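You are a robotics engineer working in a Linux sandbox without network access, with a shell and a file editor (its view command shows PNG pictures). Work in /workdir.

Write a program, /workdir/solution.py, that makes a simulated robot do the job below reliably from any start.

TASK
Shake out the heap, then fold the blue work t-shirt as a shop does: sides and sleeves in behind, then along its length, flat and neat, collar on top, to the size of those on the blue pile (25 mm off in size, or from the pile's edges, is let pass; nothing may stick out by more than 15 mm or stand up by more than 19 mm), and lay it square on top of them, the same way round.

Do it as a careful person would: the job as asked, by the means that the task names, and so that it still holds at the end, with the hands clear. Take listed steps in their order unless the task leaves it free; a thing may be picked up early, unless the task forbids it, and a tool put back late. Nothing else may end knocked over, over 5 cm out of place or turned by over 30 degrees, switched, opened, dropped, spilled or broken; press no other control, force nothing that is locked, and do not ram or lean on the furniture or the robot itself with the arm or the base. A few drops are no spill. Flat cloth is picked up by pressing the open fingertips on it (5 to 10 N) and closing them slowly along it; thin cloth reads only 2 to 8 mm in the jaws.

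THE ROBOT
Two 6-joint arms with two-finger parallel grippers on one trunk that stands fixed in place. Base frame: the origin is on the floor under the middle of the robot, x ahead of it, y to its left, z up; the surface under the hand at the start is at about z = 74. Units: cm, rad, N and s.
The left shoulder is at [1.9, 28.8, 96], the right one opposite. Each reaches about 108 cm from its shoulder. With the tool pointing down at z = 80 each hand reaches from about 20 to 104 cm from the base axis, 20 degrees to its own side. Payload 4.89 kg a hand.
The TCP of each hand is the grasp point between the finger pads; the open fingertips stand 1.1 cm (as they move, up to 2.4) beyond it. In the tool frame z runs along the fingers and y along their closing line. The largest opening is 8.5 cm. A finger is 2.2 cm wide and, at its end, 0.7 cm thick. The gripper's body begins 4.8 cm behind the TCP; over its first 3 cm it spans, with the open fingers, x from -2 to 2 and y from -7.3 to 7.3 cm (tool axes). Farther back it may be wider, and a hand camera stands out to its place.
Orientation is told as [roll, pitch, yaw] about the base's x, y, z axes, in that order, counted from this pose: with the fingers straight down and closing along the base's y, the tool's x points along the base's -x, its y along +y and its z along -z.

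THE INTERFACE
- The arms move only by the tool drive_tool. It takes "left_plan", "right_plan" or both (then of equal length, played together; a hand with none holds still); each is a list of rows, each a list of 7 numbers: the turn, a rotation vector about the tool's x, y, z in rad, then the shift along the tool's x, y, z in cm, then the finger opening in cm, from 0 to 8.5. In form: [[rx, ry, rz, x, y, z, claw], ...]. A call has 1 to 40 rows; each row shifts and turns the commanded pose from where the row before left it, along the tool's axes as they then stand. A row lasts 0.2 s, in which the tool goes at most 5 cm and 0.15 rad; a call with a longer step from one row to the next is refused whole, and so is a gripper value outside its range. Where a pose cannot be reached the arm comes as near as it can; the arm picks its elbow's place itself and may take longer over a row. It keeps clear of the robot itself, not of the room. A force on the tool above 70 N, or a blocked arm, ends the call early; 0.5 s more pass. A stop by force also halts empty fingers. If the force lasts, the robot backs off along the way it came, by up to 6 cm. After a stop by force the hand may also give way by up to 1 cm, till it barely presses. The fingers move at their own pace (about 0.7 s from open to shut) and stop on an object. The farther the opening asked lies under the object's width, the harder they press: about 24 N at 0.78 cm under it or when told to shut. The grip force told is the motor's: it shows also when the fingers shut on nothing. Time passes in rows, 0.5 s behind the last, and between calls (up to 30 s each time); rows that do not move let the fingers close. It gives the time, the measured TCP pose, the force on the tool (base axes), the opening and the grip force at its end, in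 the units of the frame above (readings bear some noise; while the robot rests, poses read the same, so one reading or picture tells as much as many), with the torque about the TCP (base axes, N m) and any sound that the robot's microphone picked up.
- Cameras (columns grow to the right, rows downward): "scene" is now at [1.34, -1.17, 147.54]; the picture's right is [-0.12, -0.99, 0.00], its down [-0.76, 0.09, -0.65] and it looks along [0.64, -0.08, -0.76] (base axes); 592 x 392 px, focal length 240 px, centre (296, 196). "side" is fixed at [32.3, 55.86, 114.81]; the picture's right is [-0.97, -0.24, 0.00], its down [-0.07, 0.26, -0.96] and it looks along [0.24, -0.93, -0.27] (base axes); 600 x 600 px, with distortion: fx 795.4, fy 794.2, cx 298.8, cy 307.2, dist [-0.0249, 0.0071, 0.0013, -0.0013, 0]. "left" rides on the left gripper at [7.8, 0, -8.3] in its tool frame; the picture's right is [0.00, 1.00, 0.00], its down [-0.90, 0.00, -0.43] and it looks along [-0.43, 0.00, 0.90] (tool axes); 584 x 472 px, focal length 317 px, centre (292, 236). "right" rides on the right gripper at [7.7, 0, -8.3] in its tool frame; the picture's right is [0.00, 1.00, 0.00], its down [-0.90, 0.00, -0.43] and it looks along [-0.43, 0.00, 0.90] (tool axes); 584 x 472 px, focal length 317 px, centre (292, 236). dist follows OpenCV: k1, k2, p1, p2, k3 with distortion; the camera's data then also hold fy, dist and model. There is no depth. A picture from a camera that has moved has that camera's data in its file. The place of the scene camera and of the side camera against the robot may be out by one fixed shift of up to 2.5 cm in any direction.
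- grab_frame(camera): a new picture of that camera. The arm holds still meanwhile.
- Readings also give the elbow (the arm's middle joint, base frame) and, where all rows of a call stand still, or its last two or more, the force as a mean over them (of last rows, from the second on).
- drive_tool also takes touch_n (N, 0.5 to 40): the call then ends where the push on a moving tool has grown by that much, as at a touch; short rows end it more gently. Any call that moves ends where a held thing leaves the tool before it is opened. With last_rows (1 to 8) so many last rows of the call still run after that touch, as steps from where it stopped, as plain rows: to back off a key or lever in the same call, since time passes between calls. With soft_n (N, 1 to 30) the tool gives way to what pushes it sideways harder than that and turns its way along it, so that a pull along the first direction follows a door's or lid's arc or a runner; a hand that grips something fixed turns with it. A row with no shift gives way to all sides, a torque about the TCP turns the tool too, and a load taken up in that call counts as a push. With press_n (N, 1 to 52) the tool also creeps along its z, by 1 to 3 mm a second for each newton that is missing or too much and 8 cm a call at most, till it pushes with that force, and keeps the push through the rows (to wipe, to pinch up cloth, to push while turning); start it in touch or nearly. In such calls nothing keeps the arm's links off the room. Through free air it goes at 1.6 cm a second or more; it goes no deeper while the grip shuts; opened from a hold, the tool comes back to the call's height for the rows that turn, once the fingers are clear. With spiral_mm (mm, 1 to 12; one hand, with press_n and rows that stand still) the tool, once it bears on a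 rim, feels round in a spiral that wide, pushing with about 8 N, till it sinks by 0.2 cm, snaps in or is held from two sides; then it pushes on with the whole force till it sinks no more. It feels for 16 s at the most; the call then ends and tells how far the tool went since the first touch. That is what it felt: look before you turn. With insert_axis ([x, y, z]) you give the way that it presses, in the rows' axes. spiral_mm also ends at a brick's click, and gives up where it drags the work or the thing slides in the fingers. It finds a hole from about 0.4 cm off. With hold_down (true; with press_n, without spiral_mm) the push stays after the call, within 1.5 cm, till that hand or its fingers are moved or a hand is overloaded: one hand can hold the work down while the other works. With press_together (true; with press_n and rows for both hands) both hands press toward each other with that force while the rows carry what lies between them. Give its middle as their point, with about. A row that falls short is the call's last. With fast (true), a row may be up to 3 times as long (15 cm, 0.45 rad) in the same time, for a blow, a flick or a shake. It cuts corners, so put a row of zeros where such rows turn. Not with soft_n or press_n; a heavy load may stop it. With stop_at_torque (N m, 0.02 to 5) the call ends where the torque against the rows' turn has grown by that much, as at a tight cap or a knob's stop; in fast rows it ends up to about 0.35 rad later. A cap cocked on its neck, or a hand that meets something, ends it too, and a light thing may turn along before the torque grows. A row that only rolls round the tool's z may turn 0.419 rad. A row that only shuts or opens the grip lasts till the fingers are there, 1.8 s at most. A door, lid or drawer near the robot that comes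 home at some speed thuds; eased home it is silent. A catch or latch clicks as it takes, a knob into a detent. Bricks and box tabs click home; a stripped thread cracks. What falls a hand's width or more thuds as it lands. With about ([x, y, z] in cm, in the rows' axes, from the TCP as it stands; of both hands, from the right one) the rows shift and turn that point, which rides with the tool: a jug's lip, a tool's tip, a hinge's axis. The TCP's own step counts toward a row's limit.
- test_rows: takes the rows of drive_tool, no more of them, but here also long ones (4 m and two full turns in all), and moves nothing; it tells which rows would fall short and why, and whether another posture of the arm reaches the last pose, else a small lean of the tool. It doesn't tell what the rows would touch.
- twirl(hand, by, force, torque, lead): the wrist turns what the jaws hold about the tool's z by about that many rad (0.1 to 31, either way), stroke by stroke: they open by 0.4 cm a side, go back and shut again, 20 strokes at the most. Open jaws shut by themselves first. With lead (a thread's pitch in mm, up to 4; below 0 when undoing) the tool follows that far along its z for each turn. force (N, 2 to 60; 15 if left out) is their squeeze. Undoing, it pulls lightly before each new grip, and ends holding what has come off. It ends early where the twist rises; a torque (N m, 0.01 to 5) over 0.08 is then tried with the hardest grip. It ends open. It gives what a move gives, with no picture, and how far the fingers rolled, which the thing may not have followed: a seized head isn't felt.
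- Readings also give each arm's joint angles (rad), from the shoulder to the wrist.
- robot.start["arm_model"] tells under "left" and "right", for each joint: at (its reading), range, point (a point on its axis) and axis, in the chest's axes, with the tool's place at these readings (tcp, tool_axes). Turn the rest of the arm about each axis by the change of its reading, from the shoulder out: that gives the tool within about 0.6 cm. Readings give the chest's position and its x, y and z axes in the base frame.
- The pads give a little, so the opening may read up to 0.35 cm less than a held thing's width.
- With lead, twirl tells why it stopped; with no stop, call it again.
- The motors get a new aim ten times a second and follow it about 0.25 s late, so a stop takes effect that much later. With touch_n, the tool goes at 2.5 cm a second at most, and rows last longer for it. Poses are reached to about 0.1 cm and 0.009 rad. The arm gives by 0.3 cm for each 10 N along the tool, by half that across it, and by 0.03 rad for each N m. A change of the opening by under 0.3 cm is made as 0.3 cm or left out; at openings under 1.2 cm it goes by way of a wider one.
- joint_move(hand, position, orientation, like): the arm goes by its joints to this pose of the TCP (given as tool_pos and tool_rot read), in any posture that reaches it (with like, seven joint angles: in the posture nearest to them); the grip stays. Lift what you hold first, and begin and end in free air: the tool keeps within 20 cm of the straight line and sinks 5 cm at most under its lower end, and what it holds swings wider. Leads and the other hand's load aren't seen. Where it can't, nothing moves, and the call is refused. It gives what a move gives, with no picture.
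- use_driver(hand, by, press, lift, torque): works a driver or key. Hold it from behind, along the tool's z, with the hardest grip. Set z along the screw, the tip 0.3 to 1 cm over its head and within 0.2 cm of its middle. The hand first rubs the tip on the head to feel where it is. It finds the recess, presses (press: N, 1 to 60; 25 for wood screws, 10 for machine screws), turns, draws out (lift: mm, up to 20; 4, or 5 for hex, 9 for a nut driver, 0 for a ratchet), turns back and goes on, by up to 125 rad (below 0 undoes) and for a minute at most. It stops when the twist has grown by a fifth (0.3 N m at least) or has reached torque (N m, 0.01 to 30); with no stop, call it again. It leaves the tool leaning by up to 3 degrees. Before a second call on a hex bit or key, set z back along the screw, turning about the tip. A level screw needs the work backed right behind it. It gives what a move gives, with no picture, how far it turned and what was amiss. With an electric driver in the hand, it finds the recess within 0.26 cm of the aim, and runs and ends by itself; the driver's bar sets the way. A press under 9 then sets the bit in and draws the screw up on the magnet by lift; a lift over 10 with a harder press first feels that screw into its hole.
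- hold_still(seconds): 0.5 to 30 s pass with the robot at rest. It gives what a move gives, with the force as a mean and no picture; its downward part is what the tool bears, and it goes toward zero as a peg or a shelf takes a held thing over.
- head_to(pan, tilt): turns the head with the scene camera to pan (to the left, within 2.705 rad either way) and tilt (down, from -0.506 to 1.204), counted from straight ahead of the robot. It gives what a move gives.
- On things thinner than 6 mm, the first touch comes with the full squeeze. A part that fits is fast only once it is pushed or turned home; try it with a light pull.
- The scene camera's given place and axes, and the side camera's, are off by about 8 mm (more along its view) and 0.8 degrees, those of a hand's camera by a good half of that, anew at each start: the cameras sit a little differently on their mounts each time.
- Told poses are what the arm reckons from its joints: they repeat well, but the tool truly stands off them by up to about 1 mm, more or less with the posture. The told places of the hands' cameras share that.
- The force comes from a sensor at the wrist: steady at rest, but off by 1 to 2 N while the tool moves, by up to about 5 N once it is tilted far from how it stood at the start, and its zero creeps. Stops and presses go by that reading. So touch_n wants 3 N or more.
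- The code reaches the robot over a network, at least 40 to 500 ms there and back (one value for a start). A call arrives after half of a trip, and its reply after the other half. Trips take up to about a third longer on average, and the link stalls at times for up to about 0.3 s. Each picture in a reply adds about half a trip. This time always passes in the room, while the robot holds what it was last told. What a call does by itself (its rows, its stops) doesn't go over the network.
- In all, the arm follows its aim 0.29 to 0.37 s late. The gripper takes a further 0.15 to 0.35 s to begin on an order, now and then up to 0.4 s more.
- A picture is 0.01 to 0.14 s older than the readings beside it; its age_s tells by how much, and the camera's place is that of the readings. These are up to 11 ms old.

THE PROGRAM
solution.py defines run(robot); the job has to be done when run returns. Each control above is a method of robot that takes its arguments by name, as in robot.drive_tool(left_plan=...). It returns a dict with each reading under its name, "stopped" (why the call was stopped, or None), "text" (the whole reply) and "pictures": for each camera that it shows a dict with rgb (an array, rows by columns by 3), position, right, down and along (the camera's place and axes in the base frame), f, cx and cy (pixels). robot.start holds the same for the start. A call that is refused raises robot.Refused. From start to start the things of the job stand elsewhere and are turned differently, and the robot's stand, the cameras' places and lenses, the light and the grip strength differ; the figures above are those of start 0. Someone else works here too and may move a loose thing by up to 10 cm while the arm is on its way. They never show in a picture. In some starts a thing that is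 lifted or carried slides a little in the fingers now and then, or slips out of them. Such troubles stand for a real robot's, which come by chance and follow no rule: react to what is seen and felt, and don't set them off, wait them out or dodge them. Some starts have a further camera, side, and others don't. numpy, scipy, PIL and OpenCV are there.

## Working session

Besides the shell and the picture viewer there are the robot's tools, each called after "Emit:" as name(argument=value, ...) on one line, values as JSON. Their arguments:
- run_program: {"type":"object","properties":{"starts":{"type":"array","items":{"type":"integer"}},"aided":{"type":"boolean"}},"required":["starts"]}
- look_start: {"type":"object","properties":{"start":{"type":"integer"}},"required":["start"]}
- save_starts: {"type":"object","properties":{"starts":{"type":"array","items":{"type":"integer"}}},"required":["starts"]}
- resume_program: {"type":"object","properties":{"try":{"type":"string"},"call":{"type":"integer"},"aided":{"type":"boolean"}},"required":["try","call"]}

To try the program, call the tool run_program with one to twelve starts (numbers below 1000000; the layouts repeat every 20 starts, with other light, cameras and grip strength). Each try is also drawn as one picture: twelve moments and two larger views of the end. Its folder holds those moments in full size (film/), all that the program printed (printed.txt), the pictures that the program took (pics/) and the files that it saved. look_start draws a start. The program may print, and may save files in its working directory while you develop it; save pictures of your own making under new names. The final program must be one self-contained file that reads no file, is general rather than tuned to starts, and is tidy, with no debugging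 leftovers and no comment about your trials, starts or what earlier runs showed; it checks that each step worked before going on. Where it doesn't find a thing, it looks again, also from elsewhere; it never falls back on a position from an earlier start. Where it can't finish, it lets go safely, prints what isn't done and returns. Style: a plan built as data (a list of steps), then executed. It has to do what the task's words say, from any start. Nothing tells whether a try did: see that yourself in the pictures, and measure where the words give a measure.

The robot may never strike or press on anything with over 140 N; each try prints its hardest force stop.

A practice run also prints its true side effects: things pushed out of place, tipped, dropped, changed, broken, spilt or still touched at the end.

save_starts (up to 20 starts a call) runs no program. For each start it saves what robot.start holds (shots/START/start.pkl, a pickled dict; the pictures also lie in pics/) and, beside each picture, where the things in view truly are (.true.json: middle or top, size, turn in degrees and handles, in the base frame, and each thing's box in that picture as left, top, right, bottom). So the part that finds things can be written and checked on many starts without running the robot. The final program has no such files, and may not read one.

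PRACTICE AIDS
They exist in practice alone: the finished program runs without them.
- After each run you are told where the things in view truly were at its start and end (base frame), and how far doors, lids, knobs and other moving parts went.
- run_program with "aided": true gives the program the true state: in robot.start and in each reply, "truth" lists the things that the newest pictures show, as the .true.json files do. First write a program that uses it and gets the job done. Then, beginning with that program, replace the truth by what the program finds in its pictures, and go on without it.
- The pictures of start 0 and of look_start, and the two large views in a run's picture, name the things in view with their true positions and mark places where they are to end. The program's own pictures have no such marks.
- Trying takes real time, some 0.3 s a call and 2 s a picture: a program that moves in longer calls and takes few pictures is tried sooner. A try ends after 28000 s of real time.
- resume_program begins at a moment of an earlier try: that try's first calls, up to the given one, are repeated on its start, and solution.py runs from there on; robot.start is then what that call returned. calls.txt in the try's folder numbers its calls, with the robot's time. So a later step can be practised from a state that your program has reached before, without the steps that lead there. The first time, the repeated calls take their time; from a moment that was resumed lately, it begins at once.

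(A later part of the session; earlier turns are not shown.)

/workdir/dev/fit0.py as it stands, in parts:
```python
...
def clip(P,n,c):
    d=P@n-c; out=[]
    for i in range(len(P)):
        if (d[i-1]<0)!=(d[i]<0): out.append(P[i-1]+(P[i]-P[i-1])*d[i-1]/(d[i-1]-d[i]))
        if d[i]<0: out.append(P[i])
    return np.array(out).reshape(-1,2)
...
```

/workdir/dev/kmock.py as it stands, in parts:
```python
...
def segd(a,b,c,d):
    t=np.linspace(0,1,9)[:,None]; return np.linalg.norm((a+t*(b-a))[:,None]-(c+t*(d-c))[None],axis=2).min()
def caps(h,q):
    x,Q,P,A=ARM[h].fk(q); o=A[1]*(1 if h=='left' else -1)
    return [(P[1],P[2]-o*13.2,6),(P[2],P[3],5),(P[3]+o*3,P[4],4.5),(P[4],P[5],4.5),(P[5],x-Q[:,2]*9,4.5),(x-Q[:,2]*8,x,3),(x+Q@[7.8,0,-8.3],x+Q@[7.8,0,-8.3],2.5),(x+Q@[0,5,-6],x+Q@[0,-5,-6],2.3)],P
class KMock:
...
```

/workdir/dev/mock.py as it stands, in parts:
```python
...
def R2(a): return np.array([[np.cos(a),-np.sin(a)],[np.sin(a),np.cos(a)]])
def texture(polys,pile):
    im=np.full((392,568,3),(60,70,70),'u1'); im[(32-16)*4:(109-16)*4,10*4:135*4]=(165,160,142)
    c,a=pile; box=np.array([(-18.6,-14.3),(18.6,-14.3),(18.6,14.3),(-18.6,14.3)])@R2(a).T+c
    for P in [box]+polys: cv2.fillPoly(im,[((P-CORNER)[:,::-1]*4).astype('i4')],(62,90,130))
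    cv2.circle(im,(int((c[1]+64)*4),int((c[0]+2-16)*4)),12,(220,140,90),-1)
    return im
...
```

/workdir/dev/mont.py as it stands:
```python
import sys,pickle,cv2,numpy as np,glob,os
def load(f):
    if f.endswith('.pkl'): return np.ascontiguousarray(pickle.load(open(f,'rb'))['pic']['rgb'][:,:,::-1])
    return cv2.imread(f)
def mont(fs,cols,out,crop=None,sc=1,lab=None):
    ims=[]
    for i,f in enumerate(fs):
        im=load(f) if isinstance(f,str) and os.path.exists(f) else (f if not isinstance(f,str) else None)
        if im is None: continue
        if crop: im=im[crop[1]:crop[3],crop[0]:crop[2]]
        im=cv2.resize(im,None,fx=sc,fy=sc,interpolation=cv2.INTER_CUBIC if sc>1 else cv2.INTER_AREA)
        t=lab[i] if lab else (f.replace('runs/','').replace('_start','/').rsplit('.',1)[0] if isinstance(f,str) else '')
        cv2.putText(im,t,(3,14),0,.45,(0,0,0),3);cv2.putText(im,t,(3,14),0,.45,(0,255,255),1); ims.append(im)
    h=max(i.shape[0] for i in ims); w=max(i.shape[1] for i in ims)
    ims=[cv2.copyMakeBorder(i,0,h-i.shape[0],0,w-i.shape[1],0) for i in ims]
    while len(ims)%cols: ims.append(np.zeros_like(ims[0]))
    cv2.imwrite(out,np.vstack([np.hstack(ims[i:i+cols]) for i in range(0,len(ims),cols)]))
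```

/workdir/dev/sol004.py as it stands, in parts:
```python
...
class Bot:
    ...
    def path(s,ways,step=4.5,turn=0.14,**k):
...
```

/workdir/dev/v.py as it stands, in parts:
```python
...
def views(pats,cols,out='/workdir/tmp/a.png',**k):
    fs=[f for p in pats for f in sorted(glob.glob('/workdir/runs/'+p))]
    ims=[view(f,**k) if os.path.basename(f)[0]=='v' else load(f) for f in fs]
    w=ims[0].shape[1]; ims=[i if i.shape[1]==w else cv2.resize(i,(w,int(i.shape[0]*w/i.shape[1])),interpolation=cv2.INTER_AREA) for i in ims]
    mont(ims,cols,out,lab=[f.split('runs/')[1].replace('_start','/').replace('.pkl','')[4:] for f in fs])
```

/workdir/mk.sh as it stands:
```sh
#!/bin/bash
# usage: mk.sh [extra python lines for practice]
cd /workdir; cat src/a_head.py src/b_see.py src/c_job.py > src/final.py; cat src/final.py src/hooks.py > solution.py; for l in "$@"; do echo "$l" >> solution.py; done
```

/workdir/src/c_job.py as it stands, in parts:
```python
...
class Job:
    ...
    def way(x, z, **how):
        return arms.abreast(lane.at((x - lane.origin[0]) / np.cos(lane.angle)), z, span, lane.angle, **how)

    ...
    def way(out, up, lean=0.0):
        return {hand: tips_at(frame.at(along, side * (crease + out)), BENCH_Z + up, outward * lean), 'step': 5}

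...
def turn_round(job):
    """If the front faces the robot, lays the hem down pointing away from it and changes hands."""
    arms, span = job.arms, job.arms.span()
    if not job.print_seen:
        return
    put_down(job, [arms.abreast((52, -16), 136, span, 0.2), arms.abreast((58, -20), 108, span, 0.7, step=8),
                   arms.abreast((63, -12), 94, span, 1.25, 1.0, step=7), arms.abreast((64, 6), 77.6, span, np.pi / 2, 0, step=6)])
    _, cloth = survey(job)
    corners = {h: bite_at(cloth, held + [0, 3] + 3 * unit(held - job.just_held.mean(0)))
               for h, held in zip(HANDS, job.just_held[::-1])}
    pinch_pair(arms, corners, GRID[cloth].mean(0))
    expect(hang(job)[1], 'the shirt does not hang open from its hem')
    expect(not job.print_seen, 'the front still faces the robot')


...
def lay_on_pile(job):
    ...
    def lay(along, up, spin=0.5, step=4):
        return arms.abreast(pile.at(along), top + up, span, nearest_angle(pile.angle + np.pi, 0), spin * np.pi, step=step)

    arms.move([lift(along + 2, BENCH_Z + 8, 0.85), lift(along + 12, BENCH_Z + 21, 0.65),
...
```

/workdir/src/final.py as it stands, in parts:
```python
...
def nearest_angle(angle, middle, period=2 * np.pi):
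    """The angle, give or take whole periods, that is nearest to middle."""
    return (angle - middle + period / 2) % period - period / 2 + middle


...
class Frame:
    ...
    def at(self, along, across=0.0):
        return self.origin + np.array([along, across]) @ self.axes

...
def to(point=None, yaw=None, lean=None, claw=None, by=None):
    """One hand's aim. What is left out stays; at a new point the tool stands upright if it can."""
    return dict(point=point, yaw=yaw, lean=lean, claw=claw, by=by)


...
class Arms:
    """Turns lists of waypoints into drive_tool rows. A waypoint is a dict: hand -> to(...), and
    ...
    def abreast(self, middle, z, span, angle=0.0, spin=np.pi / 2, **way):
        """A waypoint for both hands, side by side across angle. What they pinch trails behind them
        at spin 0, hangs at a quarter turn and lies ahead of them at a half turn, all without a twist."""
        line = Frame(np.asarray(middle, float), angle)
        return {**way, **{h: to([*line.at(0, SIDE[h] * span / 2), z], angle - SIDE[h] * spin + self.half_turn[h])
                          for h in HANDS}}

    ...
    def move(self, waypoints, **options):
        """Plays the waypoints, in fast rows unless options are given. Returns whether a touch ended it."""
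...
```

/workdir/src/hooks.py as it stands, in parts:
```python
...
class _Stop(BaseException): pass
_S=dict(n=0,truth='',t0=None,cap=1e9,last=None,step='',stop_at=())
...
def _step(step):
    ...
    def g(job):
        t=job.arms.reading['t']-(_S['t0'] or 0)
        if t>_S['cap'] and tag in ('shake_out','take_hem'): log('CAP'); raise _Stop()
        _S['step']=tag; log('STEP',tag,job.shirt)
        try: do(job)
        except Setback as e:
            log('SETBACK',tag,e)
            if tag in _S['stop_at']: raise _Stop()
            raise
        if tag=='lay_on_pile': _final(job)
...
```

```bash
cd /workdir && python - <<'EOF'
s=open('dev/mock.py').read()
s=s.replace("box=np.array([(-18.6,-14.3),(18.6,-14.3),(18.6,14.3),(-18.6,14.3)])@R2(a).T+c","box=(np.c_[OUT[:,0].clip(0,36),OUT[:,1].clip(-13.7,13.7)]*[-1,1]+[18,0]); box[[2,-2],0]=14.8; box=box@R2(a).T+c")
open('dev/mock.py','w').write(s)
EOF
cat > tmp/t8.py <<'EOF'
import sys; sys.path.insert(0,'/workdir/dev'); sys.path.insert(0,'/workdir/src')
from mock import *
import final as S
m=KMock(4,None); a=S.Arms(m)
a.move([dict(left=S.to([52.8,16.4,99.9],.1),right=S.to([55.1,-6.4,80.1],.1,[.05,-.5]))])
EOF
python tmp/t8.py; for n in 0 1 3 4 7 10 13 19; do echo == $n; python tmp/t5.py $n; grep -E 'SETBACK|CRASH' tmp/m/log.txt; done; tail -12 tmp/m/log.txt | cut -c1-200
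```

```text
== 0
The shirt lies folded on the pile.
t 225.7
== 1
The shirt lies folded on the pile.
t 226.1
== 3
call 121 ['move', 'lay_on_pile', 'g', 'run'] {'arms': (22, [2.5, 2.0, 3.0])}
call 122 ['move', 'lay_on_pile', 'g', 'run'] {'arms': (1, [1.5, 2.0, 3.0])}
The shirt lies folded on the pile.
t 225.89999999999998
== 4
The shirt lies folded on the pile.
t 225.7
== 7
The shirt lies folded on the pile.
t 226.09999999999997
== 10
The shirt lies folded on the pile.
t 225.5
== 13
The shirt lies folded on the pile.
t 226.1
== 19
call 121 ['move', 'lay_on_pile', 'g', 'run'] {'arms': (22, [1.3, 2.0, 3.0])}
call 122 ['move', 'lay_on_pile', 'g', 'run'] {'arms': (1, [0.3, 2.0, 3.0])}
The shirt lies folded on the pile.
t 225.7
  pinch (left,right) (([40.7,-1.5],-2.97),([44.6,-24.5],3.31))
#119 t=203.5 dt=3.9 n=16 r=0 |[40.7,-1.5,76.8] w=6.0 F=[0,0,0] |[44.6,-24.5,76.9] w=6.0 F=[0,0,0] 
#120 t=205.8 dt=2.3 n=8 r=0 |[40.7,-1.5,76.8] w=0.35 F=[0,0,0] |[44.6,-24.5,76.9] w=0.35 F=[0,0,0] 
#121 t=211.1 dt=5.3 n=23 r=0 |[46.2,61.4,113.8] w=0.35 F=[0,0,0] |[39.2,39.2,113.8] w=0.35 F=[0,0,0] 
#122 t=214.8 dt=3.7 n=15 r=0 |[75.2,52.3,81.7] w=0.35 F=[0,0,0] |[68.2,30.1,81.7] w=0.35 F=[0,0,0] 
#123 t=216.5 dt=1.7 n=5 r=0 |[73.1,55.2,94.1] w=4.5 F=[0,0,0] |[64.2,27.2,94.1] w=4.5 F=[0,0,0] 
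#124 t=218.6 dt=2.1 n=7 r=0 |[64.6,44.6,115.2] w=8.5 F=[0,0,0] |[40.0,-38.0,116.0] w=4.0 F=[0,0,0] 
#126 t=219.7 dt=1.1 n=2 r=0 |[69.1,44.6,118.2] w=8.5 F=[0,0,0] |[40.0,-38.0,116.0] w=4.0 F=[0,0,0] 
#128 t=220.8 dt=1.1 n=2 r=0 |[64.6,44.6,115.2] w=8.5 F=[0,0,0] |[40.0,-38.0,116.0] w=4.0 F=[0,0,0] 
#130 t=221.9 dt=1.1 n=2 r=0 |[69.1,44.6,118.2] w=8.5 F=[0,0,0] |[40.0,-38.0,116.0] w=4.0 F=[0,0,0] 
#132 t=223.8 dt=1.9 n=6 r=0 |[60.9,15.2,88.2] w=8.5 F=[0,0,0] |[40.0,-38.0,116.0] w=4.0 F=[0,0,0] 
#134 t=225.7 dt=1.9 n=6 r=0 |[40.0,46.0,116.0] w=4.0 F=[0,0,0] |[40.0,-38.0,116.0] w=4.0 F=[0,0,0] 
```

```bash
cd /workdir && grep -A17 '^#46' runs/009_start4/texts.txt | grep -E 'joint angles|pos|rot'; grep -A17 '^#47' runs/009_start4/texts.txt | grep -E 'joint angles|pos|rot|force'; cat >> tmp/t8.py <<'EOF'
import re
def gaps(q):
    C={h:caps(h,q[h]) for h in ARM}
    print(sorted((round(segd(a,b_,c,d)-r-r2,1),ia,ib) for ia,(a,b_,r) in enumerate(C['left'][0]) for ib,(c,d,r2) in enumerate(C['right'][0]))[:4])
    print({h:np.round(C[h][1][1:],0).tolist() for h in ARM})
gaps(m.q)
for f,k in (('009',46),('009',47),('008',45)):
    t=open(f'/workdir/runs/{f}_start4/texts.txt').read().split(f'#{k} drive')[1]
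    gaps({h:np.array(eval(re.search(h+r'_joint angles: (.*)',t).group(1)))[[0,1,3,4,5,6]] for h in ARM})
EOF
python tmp/t8.py
```

```text
left_tool_pos: [52.76, 16.42, 99.91]
left_tool_rot: [0.003, 0.003, 0.105]
left_joint angles: [0.248, 0.12, 0.0, 1.817, 1.934, 1.573, 0.353]
right_tool_pos: [55.12, -6.35, 80.14]
right_tool_rot: [-0.341, 0.375, 0.904]
right_joint angles: [0.578, 0.672, 0.0, 1.606, 2.032, 2.012, -0.335]
left_tool_pos: [52.91, 16.64, 99.68]
left_tool_rot: [-0.006, 0.014, 0.106]
left_wrist_force: [-1.6, 25.2, -9.2]
left_gripper_force: 0.1
left_joint angles: [0.237, 0.124, 0.0, 1.817, 1.93, 1.56, 0.342]
right_tool_pos: [55.0, -7.04, 80.96]
right_tool_rot: [-0.342, 0.359, 0.882]
right_wrist_force: [-1.1, -1.5, -0.4]
right_gripper_force: 0.0
right_joint angles: [0.565, 0.644, 0.0, 1.628, 2.039, 2.005, -0.326]
[(np.float64(6.8), 7, 3), (np.float64(7.2), 7, 2), (np.float64(9.1), 5, 3), (np.float64(9.4), 6, 2)]
{'left': [[3.0, 29.0, 96.0], [11.0, 40.0, 138.0], [46.0, 31.0, 124.0], [43.0, 19.0, 124.0], [53.0, 16.0, 114.0]], 'right': [[-2.0, -30.0, 96.0], [28.0, -27.0, 129.0], [53.0, -11.0, 104.0], [46.0, -0.0, 104.0], [54.0, 0.0, 93.0]]}
[(np.float64(6.6), 7, 3), (np.float64(7.0), 7, 2), (np.float64(9.0), 5, 3), (np.float64(9.2), 6, 2)]
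{'left': [[3.0, 29.0, 96.0], [11.0, 40.0, 138.0], [46.0, 31.0, 124.0], [43.0, 19.0, 124.0], [53.0, 16.0, 114.0]], 'right': [[-2.0, -30.0, 96.0], [28.0, -27.0, 129.0], [53.0, -11.0, 104.0], [46.0, -0.0, 104.0], [54.0, 0.0, 93.0]]}
[(np.float64(7.5), 7, 3), (np.float64(8.1), 7, 2), (np.float64(10.0), 5, 3), (np.float64(10.2), 6, 2)]
{'left': [[3.0, 29.0, 96.0], [11.0, 40.0, 138.0], [46.0, 32.0, 124.0], [43.0, 19.0, 124.0], [53.0, 17.0, 114.0]], 'right': [[-1.0, -30.0, 96.0], [27.0, -28.0, 130.0], [52.0, -12.0, 105.0], [46.0, -1.0, 105.0], [54.0, -0.0, 94.0]]}
[(np.float64(-2.2), 7, 7), (np.float64(0.3), 7, 4), (np.float64(0.8), 3, 3), (np.float64(0.8), 4, 3)]
{'left': [[-3.0, 32.0, 96.0], [34.0, 16.0, 114.0], [62.0, -10.0, 103.0], [53.0, -19.0, 103.0], [61.0, -24.0, 93.0]], 'right': [[7.0, -28.0, 96.0], [30.0, -44.0, 131.0], [54.0, -46.0, 101.0], [56.0, -34.0, 101.0], [65.0, -35.0, 91.0]]}
```

```bash
cd /workdir && python - <<'EOF'
s=open('dev/kmock.py').read()
s=s.replace("(P[4],P[5],4.5),(P[5],x-Q[:,2]*9,4.5)","(P[4]+(P[4]-x+Q[:,2]*24.2)*.3,x-Q[:,2]*24.2,4.2),(x-Q[:,2]*27,x-Q[:,2]*9,4.2)")
open('dev/kmock.py','w').write(s)
EOF
python tmp/t8.py | grep -v left;  for n in 0 1 3 4 19; do echo == $n; python tmp/t5.py $n; done
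```

```text
call 1 ['<module>'] {'arms': (3, [-1.1, 7.0, 4.0])}
[(np.float64(-1.1), 7, 4), (np.float64(1.3), 7, 3), (np.float64(2.8), 4, 4), (np.float64(2.8), 5, 4)]
[(np.float64(-1.2), 7, 4), (np.float64(1.2), 7, 3), (np.float64(2.6), 5, 4), (np.float64(2.7), 4, 4)]
[(np.float64(-0.3), 7, 4), (np.float64(1.7), 7, 3), (np.float64(3.4), 4, 4), (np.float64(4.0), 5, 4)]
[(np.float64(-2.2), 7, 7), (np.float64(-0.2), 3, 3), (np.float64(-0.1), 4, 3), (np.float64(0.6), 3, 2)]
== 0
call 78 ['move', 'put_down', 'turn_round', 'g'] {'right shelf': (9, array([ 79., -29., 128.]))}
call 84 ['move', 'pinch', 'pinch', 'pinch_pair'] {'arms': (7, [2.4, 0.0, 4.0])}
call 85 ['move', 'pinch', 'pinch', 'pinch_pair'] {'arms': (0, [3.8, 0.0, 4.0])}
call 86 ['move', 'hang', 'g', 'hang'] {'arms': (0, [2.5, 0.0, 4.0])}
call 122 ['move', 'lay_on_pile', 'g', 'run'] {'arms': (1, [3.7, 2.0, 4.0])}
The shirt lies folded on the pile.
t 225.7
== 1
call 78 ['move', 'put_down', 'turn_round', 'g'] {'right shelf': (9, array([ 79., -29., 128.]))}
call 84 ['move', 'pinch', 'pinch', 'pinch_pair'] {'arms': (7, [2.6, 0.0, 4.0])}
call 85 ['move', 'pinch', 'pinch', 'pinch_pair'] {'arms': (0, [3.8, 0.0, 4.0])}
call 86 ['move', 'hang', 'g', 'hang'] {'arms': (0, [2.6, 0.0, 4.0])}
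The shirt lies folded on the pile.
t 226.1
== 3
call 78 ['move', 'put_down', 'turn_round', 'g'] {'right shelf': (9, array([ 79., -29., 128.]))}
call 84 ['move', 'pinch', 'pinch', 'pinch_pair'] {'arms': (7, [2.4, 0.0, 4.0])}
call 85 ['move', 'pinch', 'pinch', 'pinch_pair'] {'arms': (0, [3.8, 0.0, 4.0])}
call 86 ['move', 'hang', 'g', 'hang'] {'arms': (0, [2.5, 0.0, 4.0])}
call 121 ['move', 'lay_on_pile', 'g', 'run'] {'arms': (19, [1.4, 3.0, 4.0])}
call 122 ['move', 'lay_on_pile', 'g', 'run'] {'arms': (1, [0.4, 3.0, 4.0])}
The shirt lies folded on the pile.
t 225.89999999999998
== 4
call 78 ['move', 'put_down', 'turn_round', 'g'] {'right shelf': (9, array([ 79., -29., 128.]))}
call 84 ['move', 'pinch', 'pinch', 'pinch_pair'] {'arms': (7, [2.4, 0.0, 4.0])}
call 85 ['move', 'pinch', 'pinch', 'pinch_pair'] {'arms': (0, [3.8, 0.0, 4.0])}
call 86 ['move', 'hang', 'g', 'hang'] {'arms': (0, [2.5, 0.0, 4.0])}
The shirt lies folded on the pile.
t 225.7
== 19
call 78 ['move', 'put_down', 'turn_round', 'g'] {'right shelf': (9, array([ 79., -29., 128.]))}
call 84 ['move', 'pinch', 'pinch', 'pinch_pair'] {'arms': (7, [2.4, 0.0, 4.0])}
call 85 ['move', 'pinch', 'pinch', 'pinch_pair'] {'arms': (0, [3.8, 0.0, 4.0])}
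call 86 ['move', 'hang', 'g', 'hang'] {'arms': (0, [2.5, 0.0, 4.0])}
call 121 ['move', 'lay_on_pile', 'g', 'run'] {'arms': (22, [0.5, 3.0, 4.0])}
call 122 ['move', 'lay_on_pile', 'g', 'run'] {'arms': (1, [-0.4, 3.0, 4.0])}
The shirt lies folded on the pile.
t 225.7
```

```bash
cd /workdir && python - <<'EOF'
s=open('src/c_job.py').read()
s=s.replace("""[arms.abreast((52, -16), 136, span, 0.2), arms.abreast((58, -20), 108, span, 0.7, step=8),
                   arms.abreast((63, -12), 94, span, 1.25, 1.0, step=7), arms.abreast((64, 6), 77.6, span, np.pi / 2, 0, step=6)])""",
"""[arms.abreast((50, -15), 134, span, 0.15), arms.abreast((56, -20), 106, span, 0.55, step=8),
                   arms.abreast((63, -14), 92, span, 1.25, 1.0, step=7), arms.abreast((64, 3), 77.6, span, np.pi / 2, 0, step=6)])""")
s=s.replace("""        return arms.abreast(pile.at(along), top + up, span, nearest_angle(pile.angle + np.pi, 0), spin * np.pi, step=step)
""","""        way = arms.abreast(pile.at(along), top + up, span, nearest_angle(pile.angle + np.pi, 0), spin * np.pi, step=step)
        way['right']['lean'] = (0, 0.4)         # keeps its wrist away from the left arm
        return way
""")
open('src/c_job.py','w').write(s)
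EOF
./mk.sh; for n in 0 3 4 19; do echo == $n; python tmp/t5.py $n; done; ./mk.sh "del PLAN[1]; _S['stop_at']=('take_hem','turn_round','lay_face_down','fold_sides','fold_length','lay_on_pile','find_pile')"
```

```text
== 0
call 84 ['move', 'pinch', 'pinch', 'pinch_pair'] {'arms': (7, [2.4, 0.0, 4.0])}
call 85 ['move', 'pinch', 'pinch', 'pinch_pair'] {'arms': (0, [3.8, 0.0, 4.0])}
call 86 ['move', 'hang', 'g', 'hang'] {'arms': (0, [2.5, 0.0, 4.0])}
The shirt lies folded on the pile.
t 225.29999999999995
== 3
call 84 ['move', 'pinch', 'pinch', 'pinch_pair'] {'arms': (7, [2.4, 0.0, 4.0])}
call 85 ['move', 'pinch', 'pinch', 'pinch_pair'] {'arms': (0, [3.8, 0.0, 4.0])}
call 86 ['move', 'hang', 'g', 'hang'] {'arms': (0, [2.5, 0.0, 4.0])}
The shirt lies folded on the pile.
t 225.49999999999997
== 4
call 84 ['move', 'pinch', 'pinch', 'pinch_pair'] {'arms': (7, [2.4, 0.0, 4.0])}
call 85 ['move', 'pinch', 'pinch', 'pinch_pair'] {'arms': (0, [3.8, 0.0, 4.0])}
call 86 ['move', 'hang', 'g', 'hang'] {'arms': (0, [2.5, 0.0, 4.0])}
The shirt lies folded on the pile.
t 225.29999999999998
== 19
call 84 ['move', 'pinch', 'pinch', 'pinch_pair'] {'arms': (7, [2.4, 0.0, 4.0])}
call 85 ['move', 'pinch', 'pinch', 'pinch_pair'] {'arms': (0, [3.8, 0.0, 4.0])}
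call 86 ['move', 'hang', 'g', 'hang'] {'arms': (0, [2.5, 0.0, 4.0])}
call 121 ['move', 'lay_on_pile', 'g', 'run'] {'arms': (22, [2.0, 3.0, 4.0])}
call 122 ['move', 'lay_on_pile', 'g', 'run'] {'arms': (0, [2.1, 3.0, 4.0])}
The shirt lies folded on the pile.
t 225.29999999999998
```

```bash
cd /workdir && python - <<'EOF'
s=open('src/hooks.py').read()
s=s.replace("""            if tag in _S['stop_at']: raise _Stop()
""","""            if any(w in str(e) for w in _S.get('go_on',())): return
            if tag in _S['stop_at']: raise _Stop()
""")
open('src/hooks.py','w').write(s)
EOF
./mk.sh "del PLAN[1]; _S['stop_at']=('take_hem','turn_round','lay_face_down','fold_sides','fold_length','lay_on_pile','find_pile'); _S['go_on']=('evenly','size of the pile','lie flat')"; tail -3 solution.py
```

```text
    except _Stop: pass
    except Exception: log('CRASH',_tb.format_exc()); raise
del PLAN[1]; _S['stop_at']=('take_hem','turn_round','lay_face_down','fold_sides','fold_length','lay_on_pile','find_pile'); _S['go_on']=('evenly','size of the pile','lie flat')
```

Emit:
resume_program(try="004_start4", call=30, aided=true)

```text
start 4: the program ran to its end; ended at 356 s after 119 calls; force stops 0; side effects: none; picture: runs/010_start4/film.png
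truly, at the start (base frame, cm): blue work t-shirt middle [59.4, -6.6, 78.6], its own corners (two of the hem, then the upper outer ends) [[69.2, -10.9, 74.2], [66.0, -9.0, 74.1], [69.0, -2.7, 77.0], [69.0, -4.1, 74.4]], the middle of its top edge [53.6, -4.5, 81.9], 12% lying open
truly, at the end (base frame, cm): blue work t-shirt middle [59.5, 46.1, 78.6], its own corners (two of the hem, then the upper outer ends) [[69.5, 69.8, 77.7], [72.9, 33.0, 76.3], [70.9, 33.5, 79.4], [59.4, 51.0, 78.5]], the middle of its top edge [75.7, 49.1, 78.1], 33% lying open; folded work t-shirt middle [60.1, 44.4, 76.9], turned -74.0 degrees
The shirt lies folded on the pile.
```

```bash
cd /workdir && awk '/STEP take_hem/{p=1} p||!/^#/' runs/010_start4/log.txt | cut -c1-250; python -c "
import sys; sys.path.insert(0,'dev')
from v import *
views(['010*/v*'],4)"
```

```text
STEP find_pile None
  neck (F(77.5,49.5,194.5deg,0.0x0.0),0.47)
  collar (F(77.6,49.0,194.5deg,36.2x27.8),0.47) ((14.2,14.1),(14.0,13.9),(13.9,13.7),(13.4,13.2),(13.6,13.1))
  pile F(77.6,49.0,194.5deg,36.2x27.8) 77.0
  mount [-1.3,3.0,-4.7,-0.1,-1.8,-1.4]
  neck (F(77.5,49.2,196.0deg,0.0x0.0),0.47)
  collar (F(77.6,49.0,196.0deg,35.9x27.5),0.47) ((14.1,13.9),(13.9,13.8),(13.5,13.6),(13.2,13.3),(13.2,13.4))
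  pile F(77.6,49.0,196.0deg,35.9x27.5) 77.66
STEP take_hem None
#29 t=118.0 dt=2.5 n=5 r=3 |[60.2,-9.1,115.0] w=8.53 F=[0,0,0] |[40.0,-38.0,116.0] w=4.08 F=[0,0,0] 
#31 t=119.6 dt=1.6 n=2 r=2 |[66.4,-8.9,119.5] w=8.53 F=[0,0,0] |[40.0,-38.0,116.0] w=4.08 F=[0,0,0] 
  pairs ((2.8,[[51.2,-39.0],[50.8,8.5]]),(2.1,[[101.0,-48.2],[100.2,19.0]]),(2.04,[[96.5,-49.2],[100.2,19.0]]))
  pinch (left,right) (([51.8,7.6],-3.13),([52.1,-37.9],3.15))
#33 t=124.1 dt=4.5 n=15 r=12 |[52.3,7.7,76.5] w=4.0 F=[0,0,3] |[52.1,-37.9,76.6] w=4.05 F=[0,0,0] 
#34 t=131.4 dt=7.3 n=8 r=92 |[52.4,7.6,76.6] w=0.35 F=[0,-2,7] |[52.1,-37.8,76.6] w=0.45 F=[1,3,7] 
#35 t=134.4 dt=3.0 n=10 r=34 |[46.5,19.0,149.8] w=0.33 F=[0,0,0] |[46.2,-23.1,149.6] w=0.25 F=[0,2,-1] 
#36 t=136.5 dt=2.1 n=20 r=16 |[46.4,21.2,149.8] w=0.33 F=[1,-3,0] |[46.2,-25.2,149.7] w=0.25 F=[0,4,-1] stopped in row 4 (left hand): the force on the tool changed by as much as was asked; the c
#37 t=139.9 dt=3.4 n=12 r=29 |[46.0,20.6,150.0] w=0.33 F=[1,-2,0] |[46.0,-24.7,150.0] w=0.25 F=[0,3,0] 
#38 pic scene [150.2,[[46.5,-23.3,148.0],[46.2,18.6,149.3],[47.0,22.6,92.8],[43.6,-27.2,93.5]],[48.1,-3.4,84.0],0.09]
  hang (63.0,False) 45.27 print True
#39 t=146.8 dt=6.9 n=25 r=57 |[97.9,9.7,89.5] w=4.47 F=[1,0,0] |[98.1,-35.4,89.8] w=4.53 F=[0,1,0] 
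#40 t=150.1 dt=3.3 n=7 r=3 |[40.1,45.9,116.0] w=3.95 F=[1,0,0] |[40.2,-37.7,116.1] w=4.0 F=[0,0,0] 
#41 t=153.2 dt=3.1 n=6 r=4 |[60.1,-9.0,114.8] w=8.53 F=[-1,0,0] |[40.0,-38.0,116.0] w=4.0 F=[0,0,0] 
#42 pic left [76.9,[[100.6,-35.0,74.5],[101.6,9.0,74.9],[44.8,11.1,75.7],[45.6,-40.0,76.1]],[35.0,-15.1,74.2],0.93]
#43 t=155.0 dt=1.8 n=2 r=2 |[66.4,-9.0,119.6] w=8.53 F=[1,0,0] |[39.9,-38.1,115.9] w=4.0 F=[0,0,0] 
  pairs ((1.79,[[44.0,15.2],[33.5,-22.5]]),(1.67,[[44.0,15.2],[46.0,-43.8]]),(1.56,[[33.2,-8.0],[46.0,-43.8]]))
  pinch (left,right) (([45.0,14.5],-3.41),([34.9,-22.4],2.87))
#45 t=159.5 dt=4.5 n=15 r=9 |[45.2,14.3,76.6] w=4.05 F=[0,0,6] |[34.8,-22.3,76.7] w=4.0 F=[0,0,0] 
#46 t=166.8 dt=7.3 n=8 r=63 |[45.2,14.3,76.7] w=0.33 F=[0,0,8] |[34.8,-22.3,76.6] w=0.4 F=[1,2,8] 
#47 t=170.2 dt=3.4 n=11 r=28 |[46.2,15.1,149.8] w=0.33 F=[0,-1,-1] |[46.0,-19.4,149.7] w=0.4 F=[0,1,-1] 
#48 t=173.2 dt=3.0 n=24 r=19 |[46.3,19.7,149.8] w=0.33 F=[1,-3,-1] |[46.1,-24.0,149.6] w=0.4 F=[0,4,-1] stopped in row 6 (left hand): the force on the tool changed by as much as was asked; the c
#49 t=176.7 dt=3.5 n=12 r=22 |[46.0,19.3,150.0] w=0.33 F=[0,-2,-1] |[46.0,-23.2,150.1] w=0.4 F=[0,3,0] 
#50 pic scene [151.4,[[48.7,-15.7,80.9],[44.3,23.9,93.0],[48.0,18.5,147.8],[45.9,-28.4,118.9]],[46.0,-15.3,148.2],0.09]
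  hang (64.5,False) 42.47 print False
#51 t=183.6 dt=6.9 n=25 r=82 |[98.2,8.5,89.7] w=4.47 F=[1,0,0] |[97.9,-34.2,89.5] w=4.45 F=[0,1,-1] 
#52 t=186.0 dt=2.4 n=7 r=4 |[40.1,46.2,116.0] w=3.95 F=[1,0,0] |[40.0,-38.0,115.8] w=4.05 F=[1,0,0] 
#53 t=188.1 dt=2.1 n=6 r=2 |[60.0,-9.0,115.0] w=8.53 F=[0,0,0] |[40.0,-38.1,116.1] w=4.05 F=[0,0,0] 
#54 pic left [76.7,[[32.3,-30.9,74.1],[44.2,14.2,74.2],[99.6,11.4,75.0],[71.9,-43.4,74.3]],[100.7,-25.5,74.2],0.89]
#55 t=189.7 dt=1.6 n=2 r=2 |[66.4,-8.9,119.6] w=8.53 F=[1,0,0] |[40.0,-38.0,116.0] w=4.05 F=[0,0,0] 
  pairs ((2.87,[[32.2,-30.5],[45.0,14.0]]),(1.78,[[70.2,-43.5],[85.5,10.2]]),(1.75,[[70.2,-43.5],[99.5,12.2]]))
  pinch (left,right) (([45.6,12.7],-3.42),([33.6,-30.0],2.87))
#57 t=194.3 dt=4.6 n=15 r=10 |[46.1,12.9,76.5] w=4.05 F=[0,0,2] |[33.9,-29.9,76.6] w=4.05 F=[0,0,0] 
#58 t=197.6 dt=3.3 n=8 r=32 |[46.1,12.8,76.6] w=0.35 F=[-2,-3,9] |[33.8,-29.8,76.6] w=0.33 F=[2,2,7] 
#59 t=200.8 dt=3.2 n=11 r=29 |[46.0,18.7,149.8] w=0.33 F=[0,-1,-1] |[46.3,-22.6,149.6] w=0.28 F=[1,2,-1] 
#60 t=203.2 dt=2.4 n=21 r=20 |[46.2,21.8,149.6] w=0.33 F=[1,-4,0] |[46.3,-25.5,149.7] w=0.28 F=[0,4,-1] stopped in row 5 (right hand): the force on the tool changed by as much as was asked; the 
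#61 t=206.5 dt=3.3 n=12 r=26 |[45.9,21.0,150.1] w=0.33 F=[0,-2,-1] |[46.1,-25.1,149.9] w=0.28 F=[0,3,-1] 
#62 pic scene [149.2,[[46.7,-23.5,147.7],[46.2,18.7,148.1],[44.3,21.4,92.0],[43.5,-26.3,92.9]],[48.3,-4.8,83.5],0.08]
  hang (63.5,True) 46.14 print True
STEP turn_round None
#63 t=213.1 dt=6.6 n=19 r=48 |[41.1,2.9,89.6] w=4.47 F=[0,0,0] |[87.2,2.9,89.7] w=4.47 F=[1,1,0] 
#64 t=215.7 dt=2.6 n=7 r=3 |[40.0,46.0,115.9] w=4.08 F=[0,0,0] |[40.0,-37.8,116.2] w=3.95 F=[0,0,0] 
#65 t=218.7 dt=3.0 n=6 r=3 |[60.3,-8.9,115.2] w=8.53 F=[-1,0,-1] |[40.0,-38.2,116.0] w=3.95 F=[0,0,0] 
#66 pic left [81.8,[[86.8,4.9,75.0],[42.2,5.8,74.6],[50.0,9.8,74.4],[63.9,-44.5,74.9]],[49.6,-15.3,74.2],0.47]
#67 t=221.2 dt=2.5 n=2 r=2 |[66.5,-8.9,119.4] w=8.53 F=[1,0,0] |[40.0,-38.0,116.0] w=3.95 F=[1,0,0] 
  pinch (left,right) (([86.3,3.0],-1.6),([43.0,4.1],1.54))
#69 t=224.6 dt=3.4 n=11 r=9 |[86.4,3.2,76.7] w=4.0 F=[0,0,0] |[43.0,4.2,76.8] w=3.95 F=[0,0,3] 
#70 t=231.9 dt=7.3 n=8 r=111 |[86.3,3.0,76.6] w=0.33 F=[-1,-2,7] |[43.1,4.2,76.7] w=0.47 F=[2,1,6] 
#71 t=235.9 dt=4.0 n=15 r=54 |[45.8,18.2,149.3] w=0.33 F=[1,0,-1] |[46.2,-22.2,149.5] w=0.45 F=[0,2,-1] 
#72 t=238.7 dt=2.8 n=21 r=33 |[45.8,22.2,149.4] w=0.33 F=[1,-3,0] |[46.3,-26.1,149.6] w=0.45 F=[0,4,-1] stopped in row 6 (left hand): the force on the tool changed by as much as was asked; the c
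#73 t=242.1 dt=3.4 n=12 r=37 |[46.0,21.6,150.0] w=0.33 F=[0,-2,-1] |[46.0,-25.6,150.0] w=0.45 F=[0,3,-1] 
#74 pic scene [149.3,[[46.5,19.9,148.9],[46.3,-24.2,148.5],[49.2,-24.8,91.9],[43.8,22.4,93.1]],[45.6,0.6,82.6],0.08]
  hang (63.75,True) 47.16 print False
STEP lay_face_down None
#75 t=252.2 dt=10.1 n=40 r=139 |[84.4,20.0,92.2] w=3.05 F=[0,0,0] |[101.7,-9.4,78.1] w=0.4 F=[0,1,0] 
#76 t=254.7 dt=2.5 n=7 r=24 |[84.2,19.9,92.0] w=3.05 F=[0,0,0] |[92.0,-31.6,92.0] w=3.0 F=[0,0,0] 
#77 t=257.4 dt=2.7 n=9 r=4 |[60.2,-9.1,115.1] w=8.53 F=[-1,0,0] |[40.0,-38.0,116.0] w=4.05 F=[0,0,0] 
#78 pic left [77.2,[[103.0,1.7,76.0],[106.3,-8.4,76.3],[54.9,-33.4,74.1],[50.7,13.5,76.6]],[40.6,-14.2,74.2],0.71]
#79 t=259.0 dt=1.6 n=2 r=2 |[66.4,-8.9,119.5] w=8.53 F=[1,0,0] |[40.0,-38.0,116.0] w=4.0 F=[0,1,0] 
  neck (F(38.7,-14.3,7.1deg,0.0x0.0),0.22)
STEP fold_sides F(38.7,-14.3,10.5deg,68.6x0.0)
#81 t=260.6 dt=1.6 n=1 r=2 |[66.5,-8.9,119.5] w=8.53 F=[0,0,0] |[40.1,-38.0,116.1] w=4.0 F=[0,0,0] 
  pinch (left) (([52.4,16.1],0.18))
#82 t=262.9 dt=2.3 n=7 r=9 |[52.4,16.1,76.8] w=3.52 F=[-1,0,5] |[40.0,-38.0,116.1] w=4.0 F=[0,0,0] 
#83 t=270.2 dt=7.3 n=8 r=160 |[52.5,16.0,76.8] w=0.35 F=[1,0,7] |[40.0,-38.0,116.1] w=4.0 F=[0,0,0] 
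#84 t=273.7 dt=3.5 n=11 r=65 |[57.7,-12.3,86.5] w=3.05 F=[0,0,0] |[40.0,-38.0,116.1] w=4.0 F=[0,0,-1] 
#85 t=276.0 dt=2.3 n=7 r=11 |[40.0,45.8,116.2] w=4.05 F=[0,0,-1] |[40.0,-38.0,116.1] w=4.0 F=[0,0,0] 
  pinch (right) (([60.1,-36.1],0.18))
#86 t=278.3 dt=2.3 n=7 r=12 |[40.0,45.8,116.3] w=4.05 F=[0,0,0] |[60.0,-36.1,76.7] w=3.52 F=[0,0,3] 
#87 t=285.6 dt=7.3 n=8 r=146 |[40.0,45.8,116.3] w=4.05 F=[0,0,0] |[60.1,-36.0,76.8] w=0.65 F=[2,1,7] 
#88 t=289.1 dt=3.5 n=10 r=34 |[40.0,45.8,116.3] w=4.05 F=[0,0,0] |[55.5,-12.0,86.7] w=3.0 F=[-1,-1,-1] 
#89 t=291.3 dt=2.2 n=6 r=3 |[60.1,-9.0,114.9] w=8.47 F=[0,0,-1] |[40.1,-37.9,116.1] w=4.0 F=[0,0,0] 
#90 pic left [77.8,[[103.0,1.6,75.9],[106.0,-8.2,76.6],[52.9,-20.9,76.3],[55.0,-8.5,74.5]],[41.0,-13.8,74.2],0.56]
#91 t=292.8 dt=1.5 n=2 r=2 |[66.4,-8.9,119.6] w=8.47 F=[0,0,0] |[40.0,-38.0,116.0] w=4.0 F=[0,0,0] 
  neck (F(39.4,-14.7,10.5deg,0.0x0.0),0.38)
  collar (F(39.2,-13.7,10.5deg,67.5x30.9),0.38) ((14.9,14.8),(15.2,14.2),(15.1,15.1),(15.2,15.8),(15.3,15.9),(15.8,15.8),(15.7,15.0),(15.5,14.5),(14.1,13.6),(12.7,12.9),(11.2,12.1))
SETBACK fold_sides the sides have not folded in evenly
STEP fold_length F(39.2,-13.7,10.5deg,67.5x30.9)
  pinch (left,right) (([103.2,8.0],0.18),([106.7,-11.8],0.18))
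#93 t=296.8 dt=4.0 n=11 r=7 |[102.2,7.8,77.0] w=4.47 F=[2,-1,1] |[105.2,-12.2,77.0] w=4.53 F=[1,4,8] 
#94 t=304.0 dt=7.2 n=8 r=111 |[103.6,7.9,76.6] w=0.45 F=[-2,0,14] |[105.4,-12.1,76.6] w=0.35 F=[3,3,37] 
#95 t=313.6 dt=9.6 n=18 r=161 |[43.4,-0.3,88.0] w=4.53 F=[0,0,-1] |[47.6,-24.5,85.9] w=4.33 F=[0,0,-1] 
#96 t=316.4 dt=2.8 n=10 r=13 |[60.1,-8.9,115.1] w=8.53 F=[-1,0,-1] |[39.9,-37.9,116.1] w=4.0 F=[0,0,0] 
#97 pic left [80.9,[[38.9,1.9,76.4],[48.0,-29.6,74.2],[49.3,-23.3,75.0],[52.4,-10.4,74.5]],[38.2,-15.5,74.2],0.31]
#98 t=318.0 dt=1.6 n=2 r=2 |[66.4,-9.0,119.6] w=8.53 F=[0,-1,0] |[40.0,-38.0,116.0] w=4.0 F=[0,0,0] 
  neck (F(36.8,-15.8,7.5deg,0.0x0.0),0.23)
  collar (F(36.6,-14.4,7.5deg,34.7x32.2),0.23) ((15.9,15.8),(15.9,16.6),(15.8,15.7),(16.2,16.0),(16.2,15.9))
SETBACK fold_length the folded shirt is not the size of the pile
STEP lay_on_pile F(36.6,-14.4,7.5deg,34.7x32.2)
#100 t=321.3 dt=3.3 n=5 r=4 |[64.0,44.0,115.1] w=8.53 F=[-1,0,-1] |[39.9,-38.2,116.0] w=4.0 F=[0,0,0] 
#102 t=323.9 dt=2.6 n=2 r=2 |[68.5,44.2,118.2] w=8.53 F=[0,-1,0] |[40.1,-37.9,116.0] w=4.0 F=[0,0,0] 
  neck (F(77.5,49.2,196.0deg,0.0x0.0),0.47)
  collar (F(77.5,49.1,196.0deg,35.9x27.5),0.47) ((14.2,13.9),(13.9,13.8),(13.6,13.6),(13.2,13.3),(13.2,13.4))
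  pile F(77.5,49.1,196.0deg,35.9x27.5) 77.66
  pinch (left,right) (([41.5,0.2],-3.01),([45.1,-27.0],3.27))
#104 t=329.2 dt=5.3 n=15 r=20 |[41.8,-0.0,76.9] w=6.0 F=[0,0,0] |[45.1,-27.0,76.8] w=6.0 F=[0,0,0] 
#105 t=332.0 dt=2.8 n=8 r=50 |[41.8,-0.2,76.9] w=0.6 F=[0,-2,10] |[45.2,-26.9,76.8] w=0.45 F=[0,2,10] 
#106 t=337.1 dt=5.1 n=21 r=53 |[38.9,52.1,111.9] w=0.53 F=[1,-2,-1] |[46.8,26.0,111.3] w=0.4 F=[1,3,0] 
#107 t=341.0 dt=3.9 n=15 r=38 |[66.6,60.4,81.3] w=0.53 F=[0,-1,0] |[74.3,33.9,81.5] w=0.35 F=[0,4,2] 
#108 t=343.6 dt=2.6 n=5 r=22 |[62.6,63.3,93.7] w=4.53 F=[0,0,0] |[72.0,31.0,93.9] w=4.53 F=[1,3,0] 
#109 t=346.3 dt=2.7 n=8 r=2 |[64.1,44.2,115.3] w=8.53 F=[-1,0,-1] |[40.1,-38.0,116.0] w=4.0 F=[0,0,0] 
#110 pic left [82.8,[[69.5,69.8,77.7],[72.9,33.0,76.3],[70.9,33.5,79.4],[59.4,51.0,78.5]],[75.7,49.1,78.1],0.33]
#111 t=347.9 dt=1.6 n=2 r=1 |[68.6,44.1,118.1] w=8.53 F=[0,0,0] |[40.1,-38.0,115.9] w=4.0 F=[0,0,0] 
#113 t=349.6 dt=1.7 n=2 r=1 |[64.0,44.1,115.3] w=8.53 F=[0,1,0] |[40.0,-38.0,116.0] w=4.0 F=[0,1,0] 
#115 t=351.2 dt=1.6 n=2 r=1 |[68.5,44.1,118.0] w=8.53 F=[0,0,0] |[40.0,-38.1,116.0] w=4.0 F=[0,0,0] 
#117 t=353.6 dt=2.4 n=6 r=2 |[60.6,15.2,88.2] w=8.53 F=[0,-1,0] |[40.0,-38.1,115.9] w=4.0 F=[0,0,0] 
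#119 t=355.9 dt=2.3 n=6 r=2 |[40.0,46.1,115.8] w=4.0 F=[0,0,-1] |[40.0,-38.0,116.0] w=4.0 F=[0,1,-1] 
```

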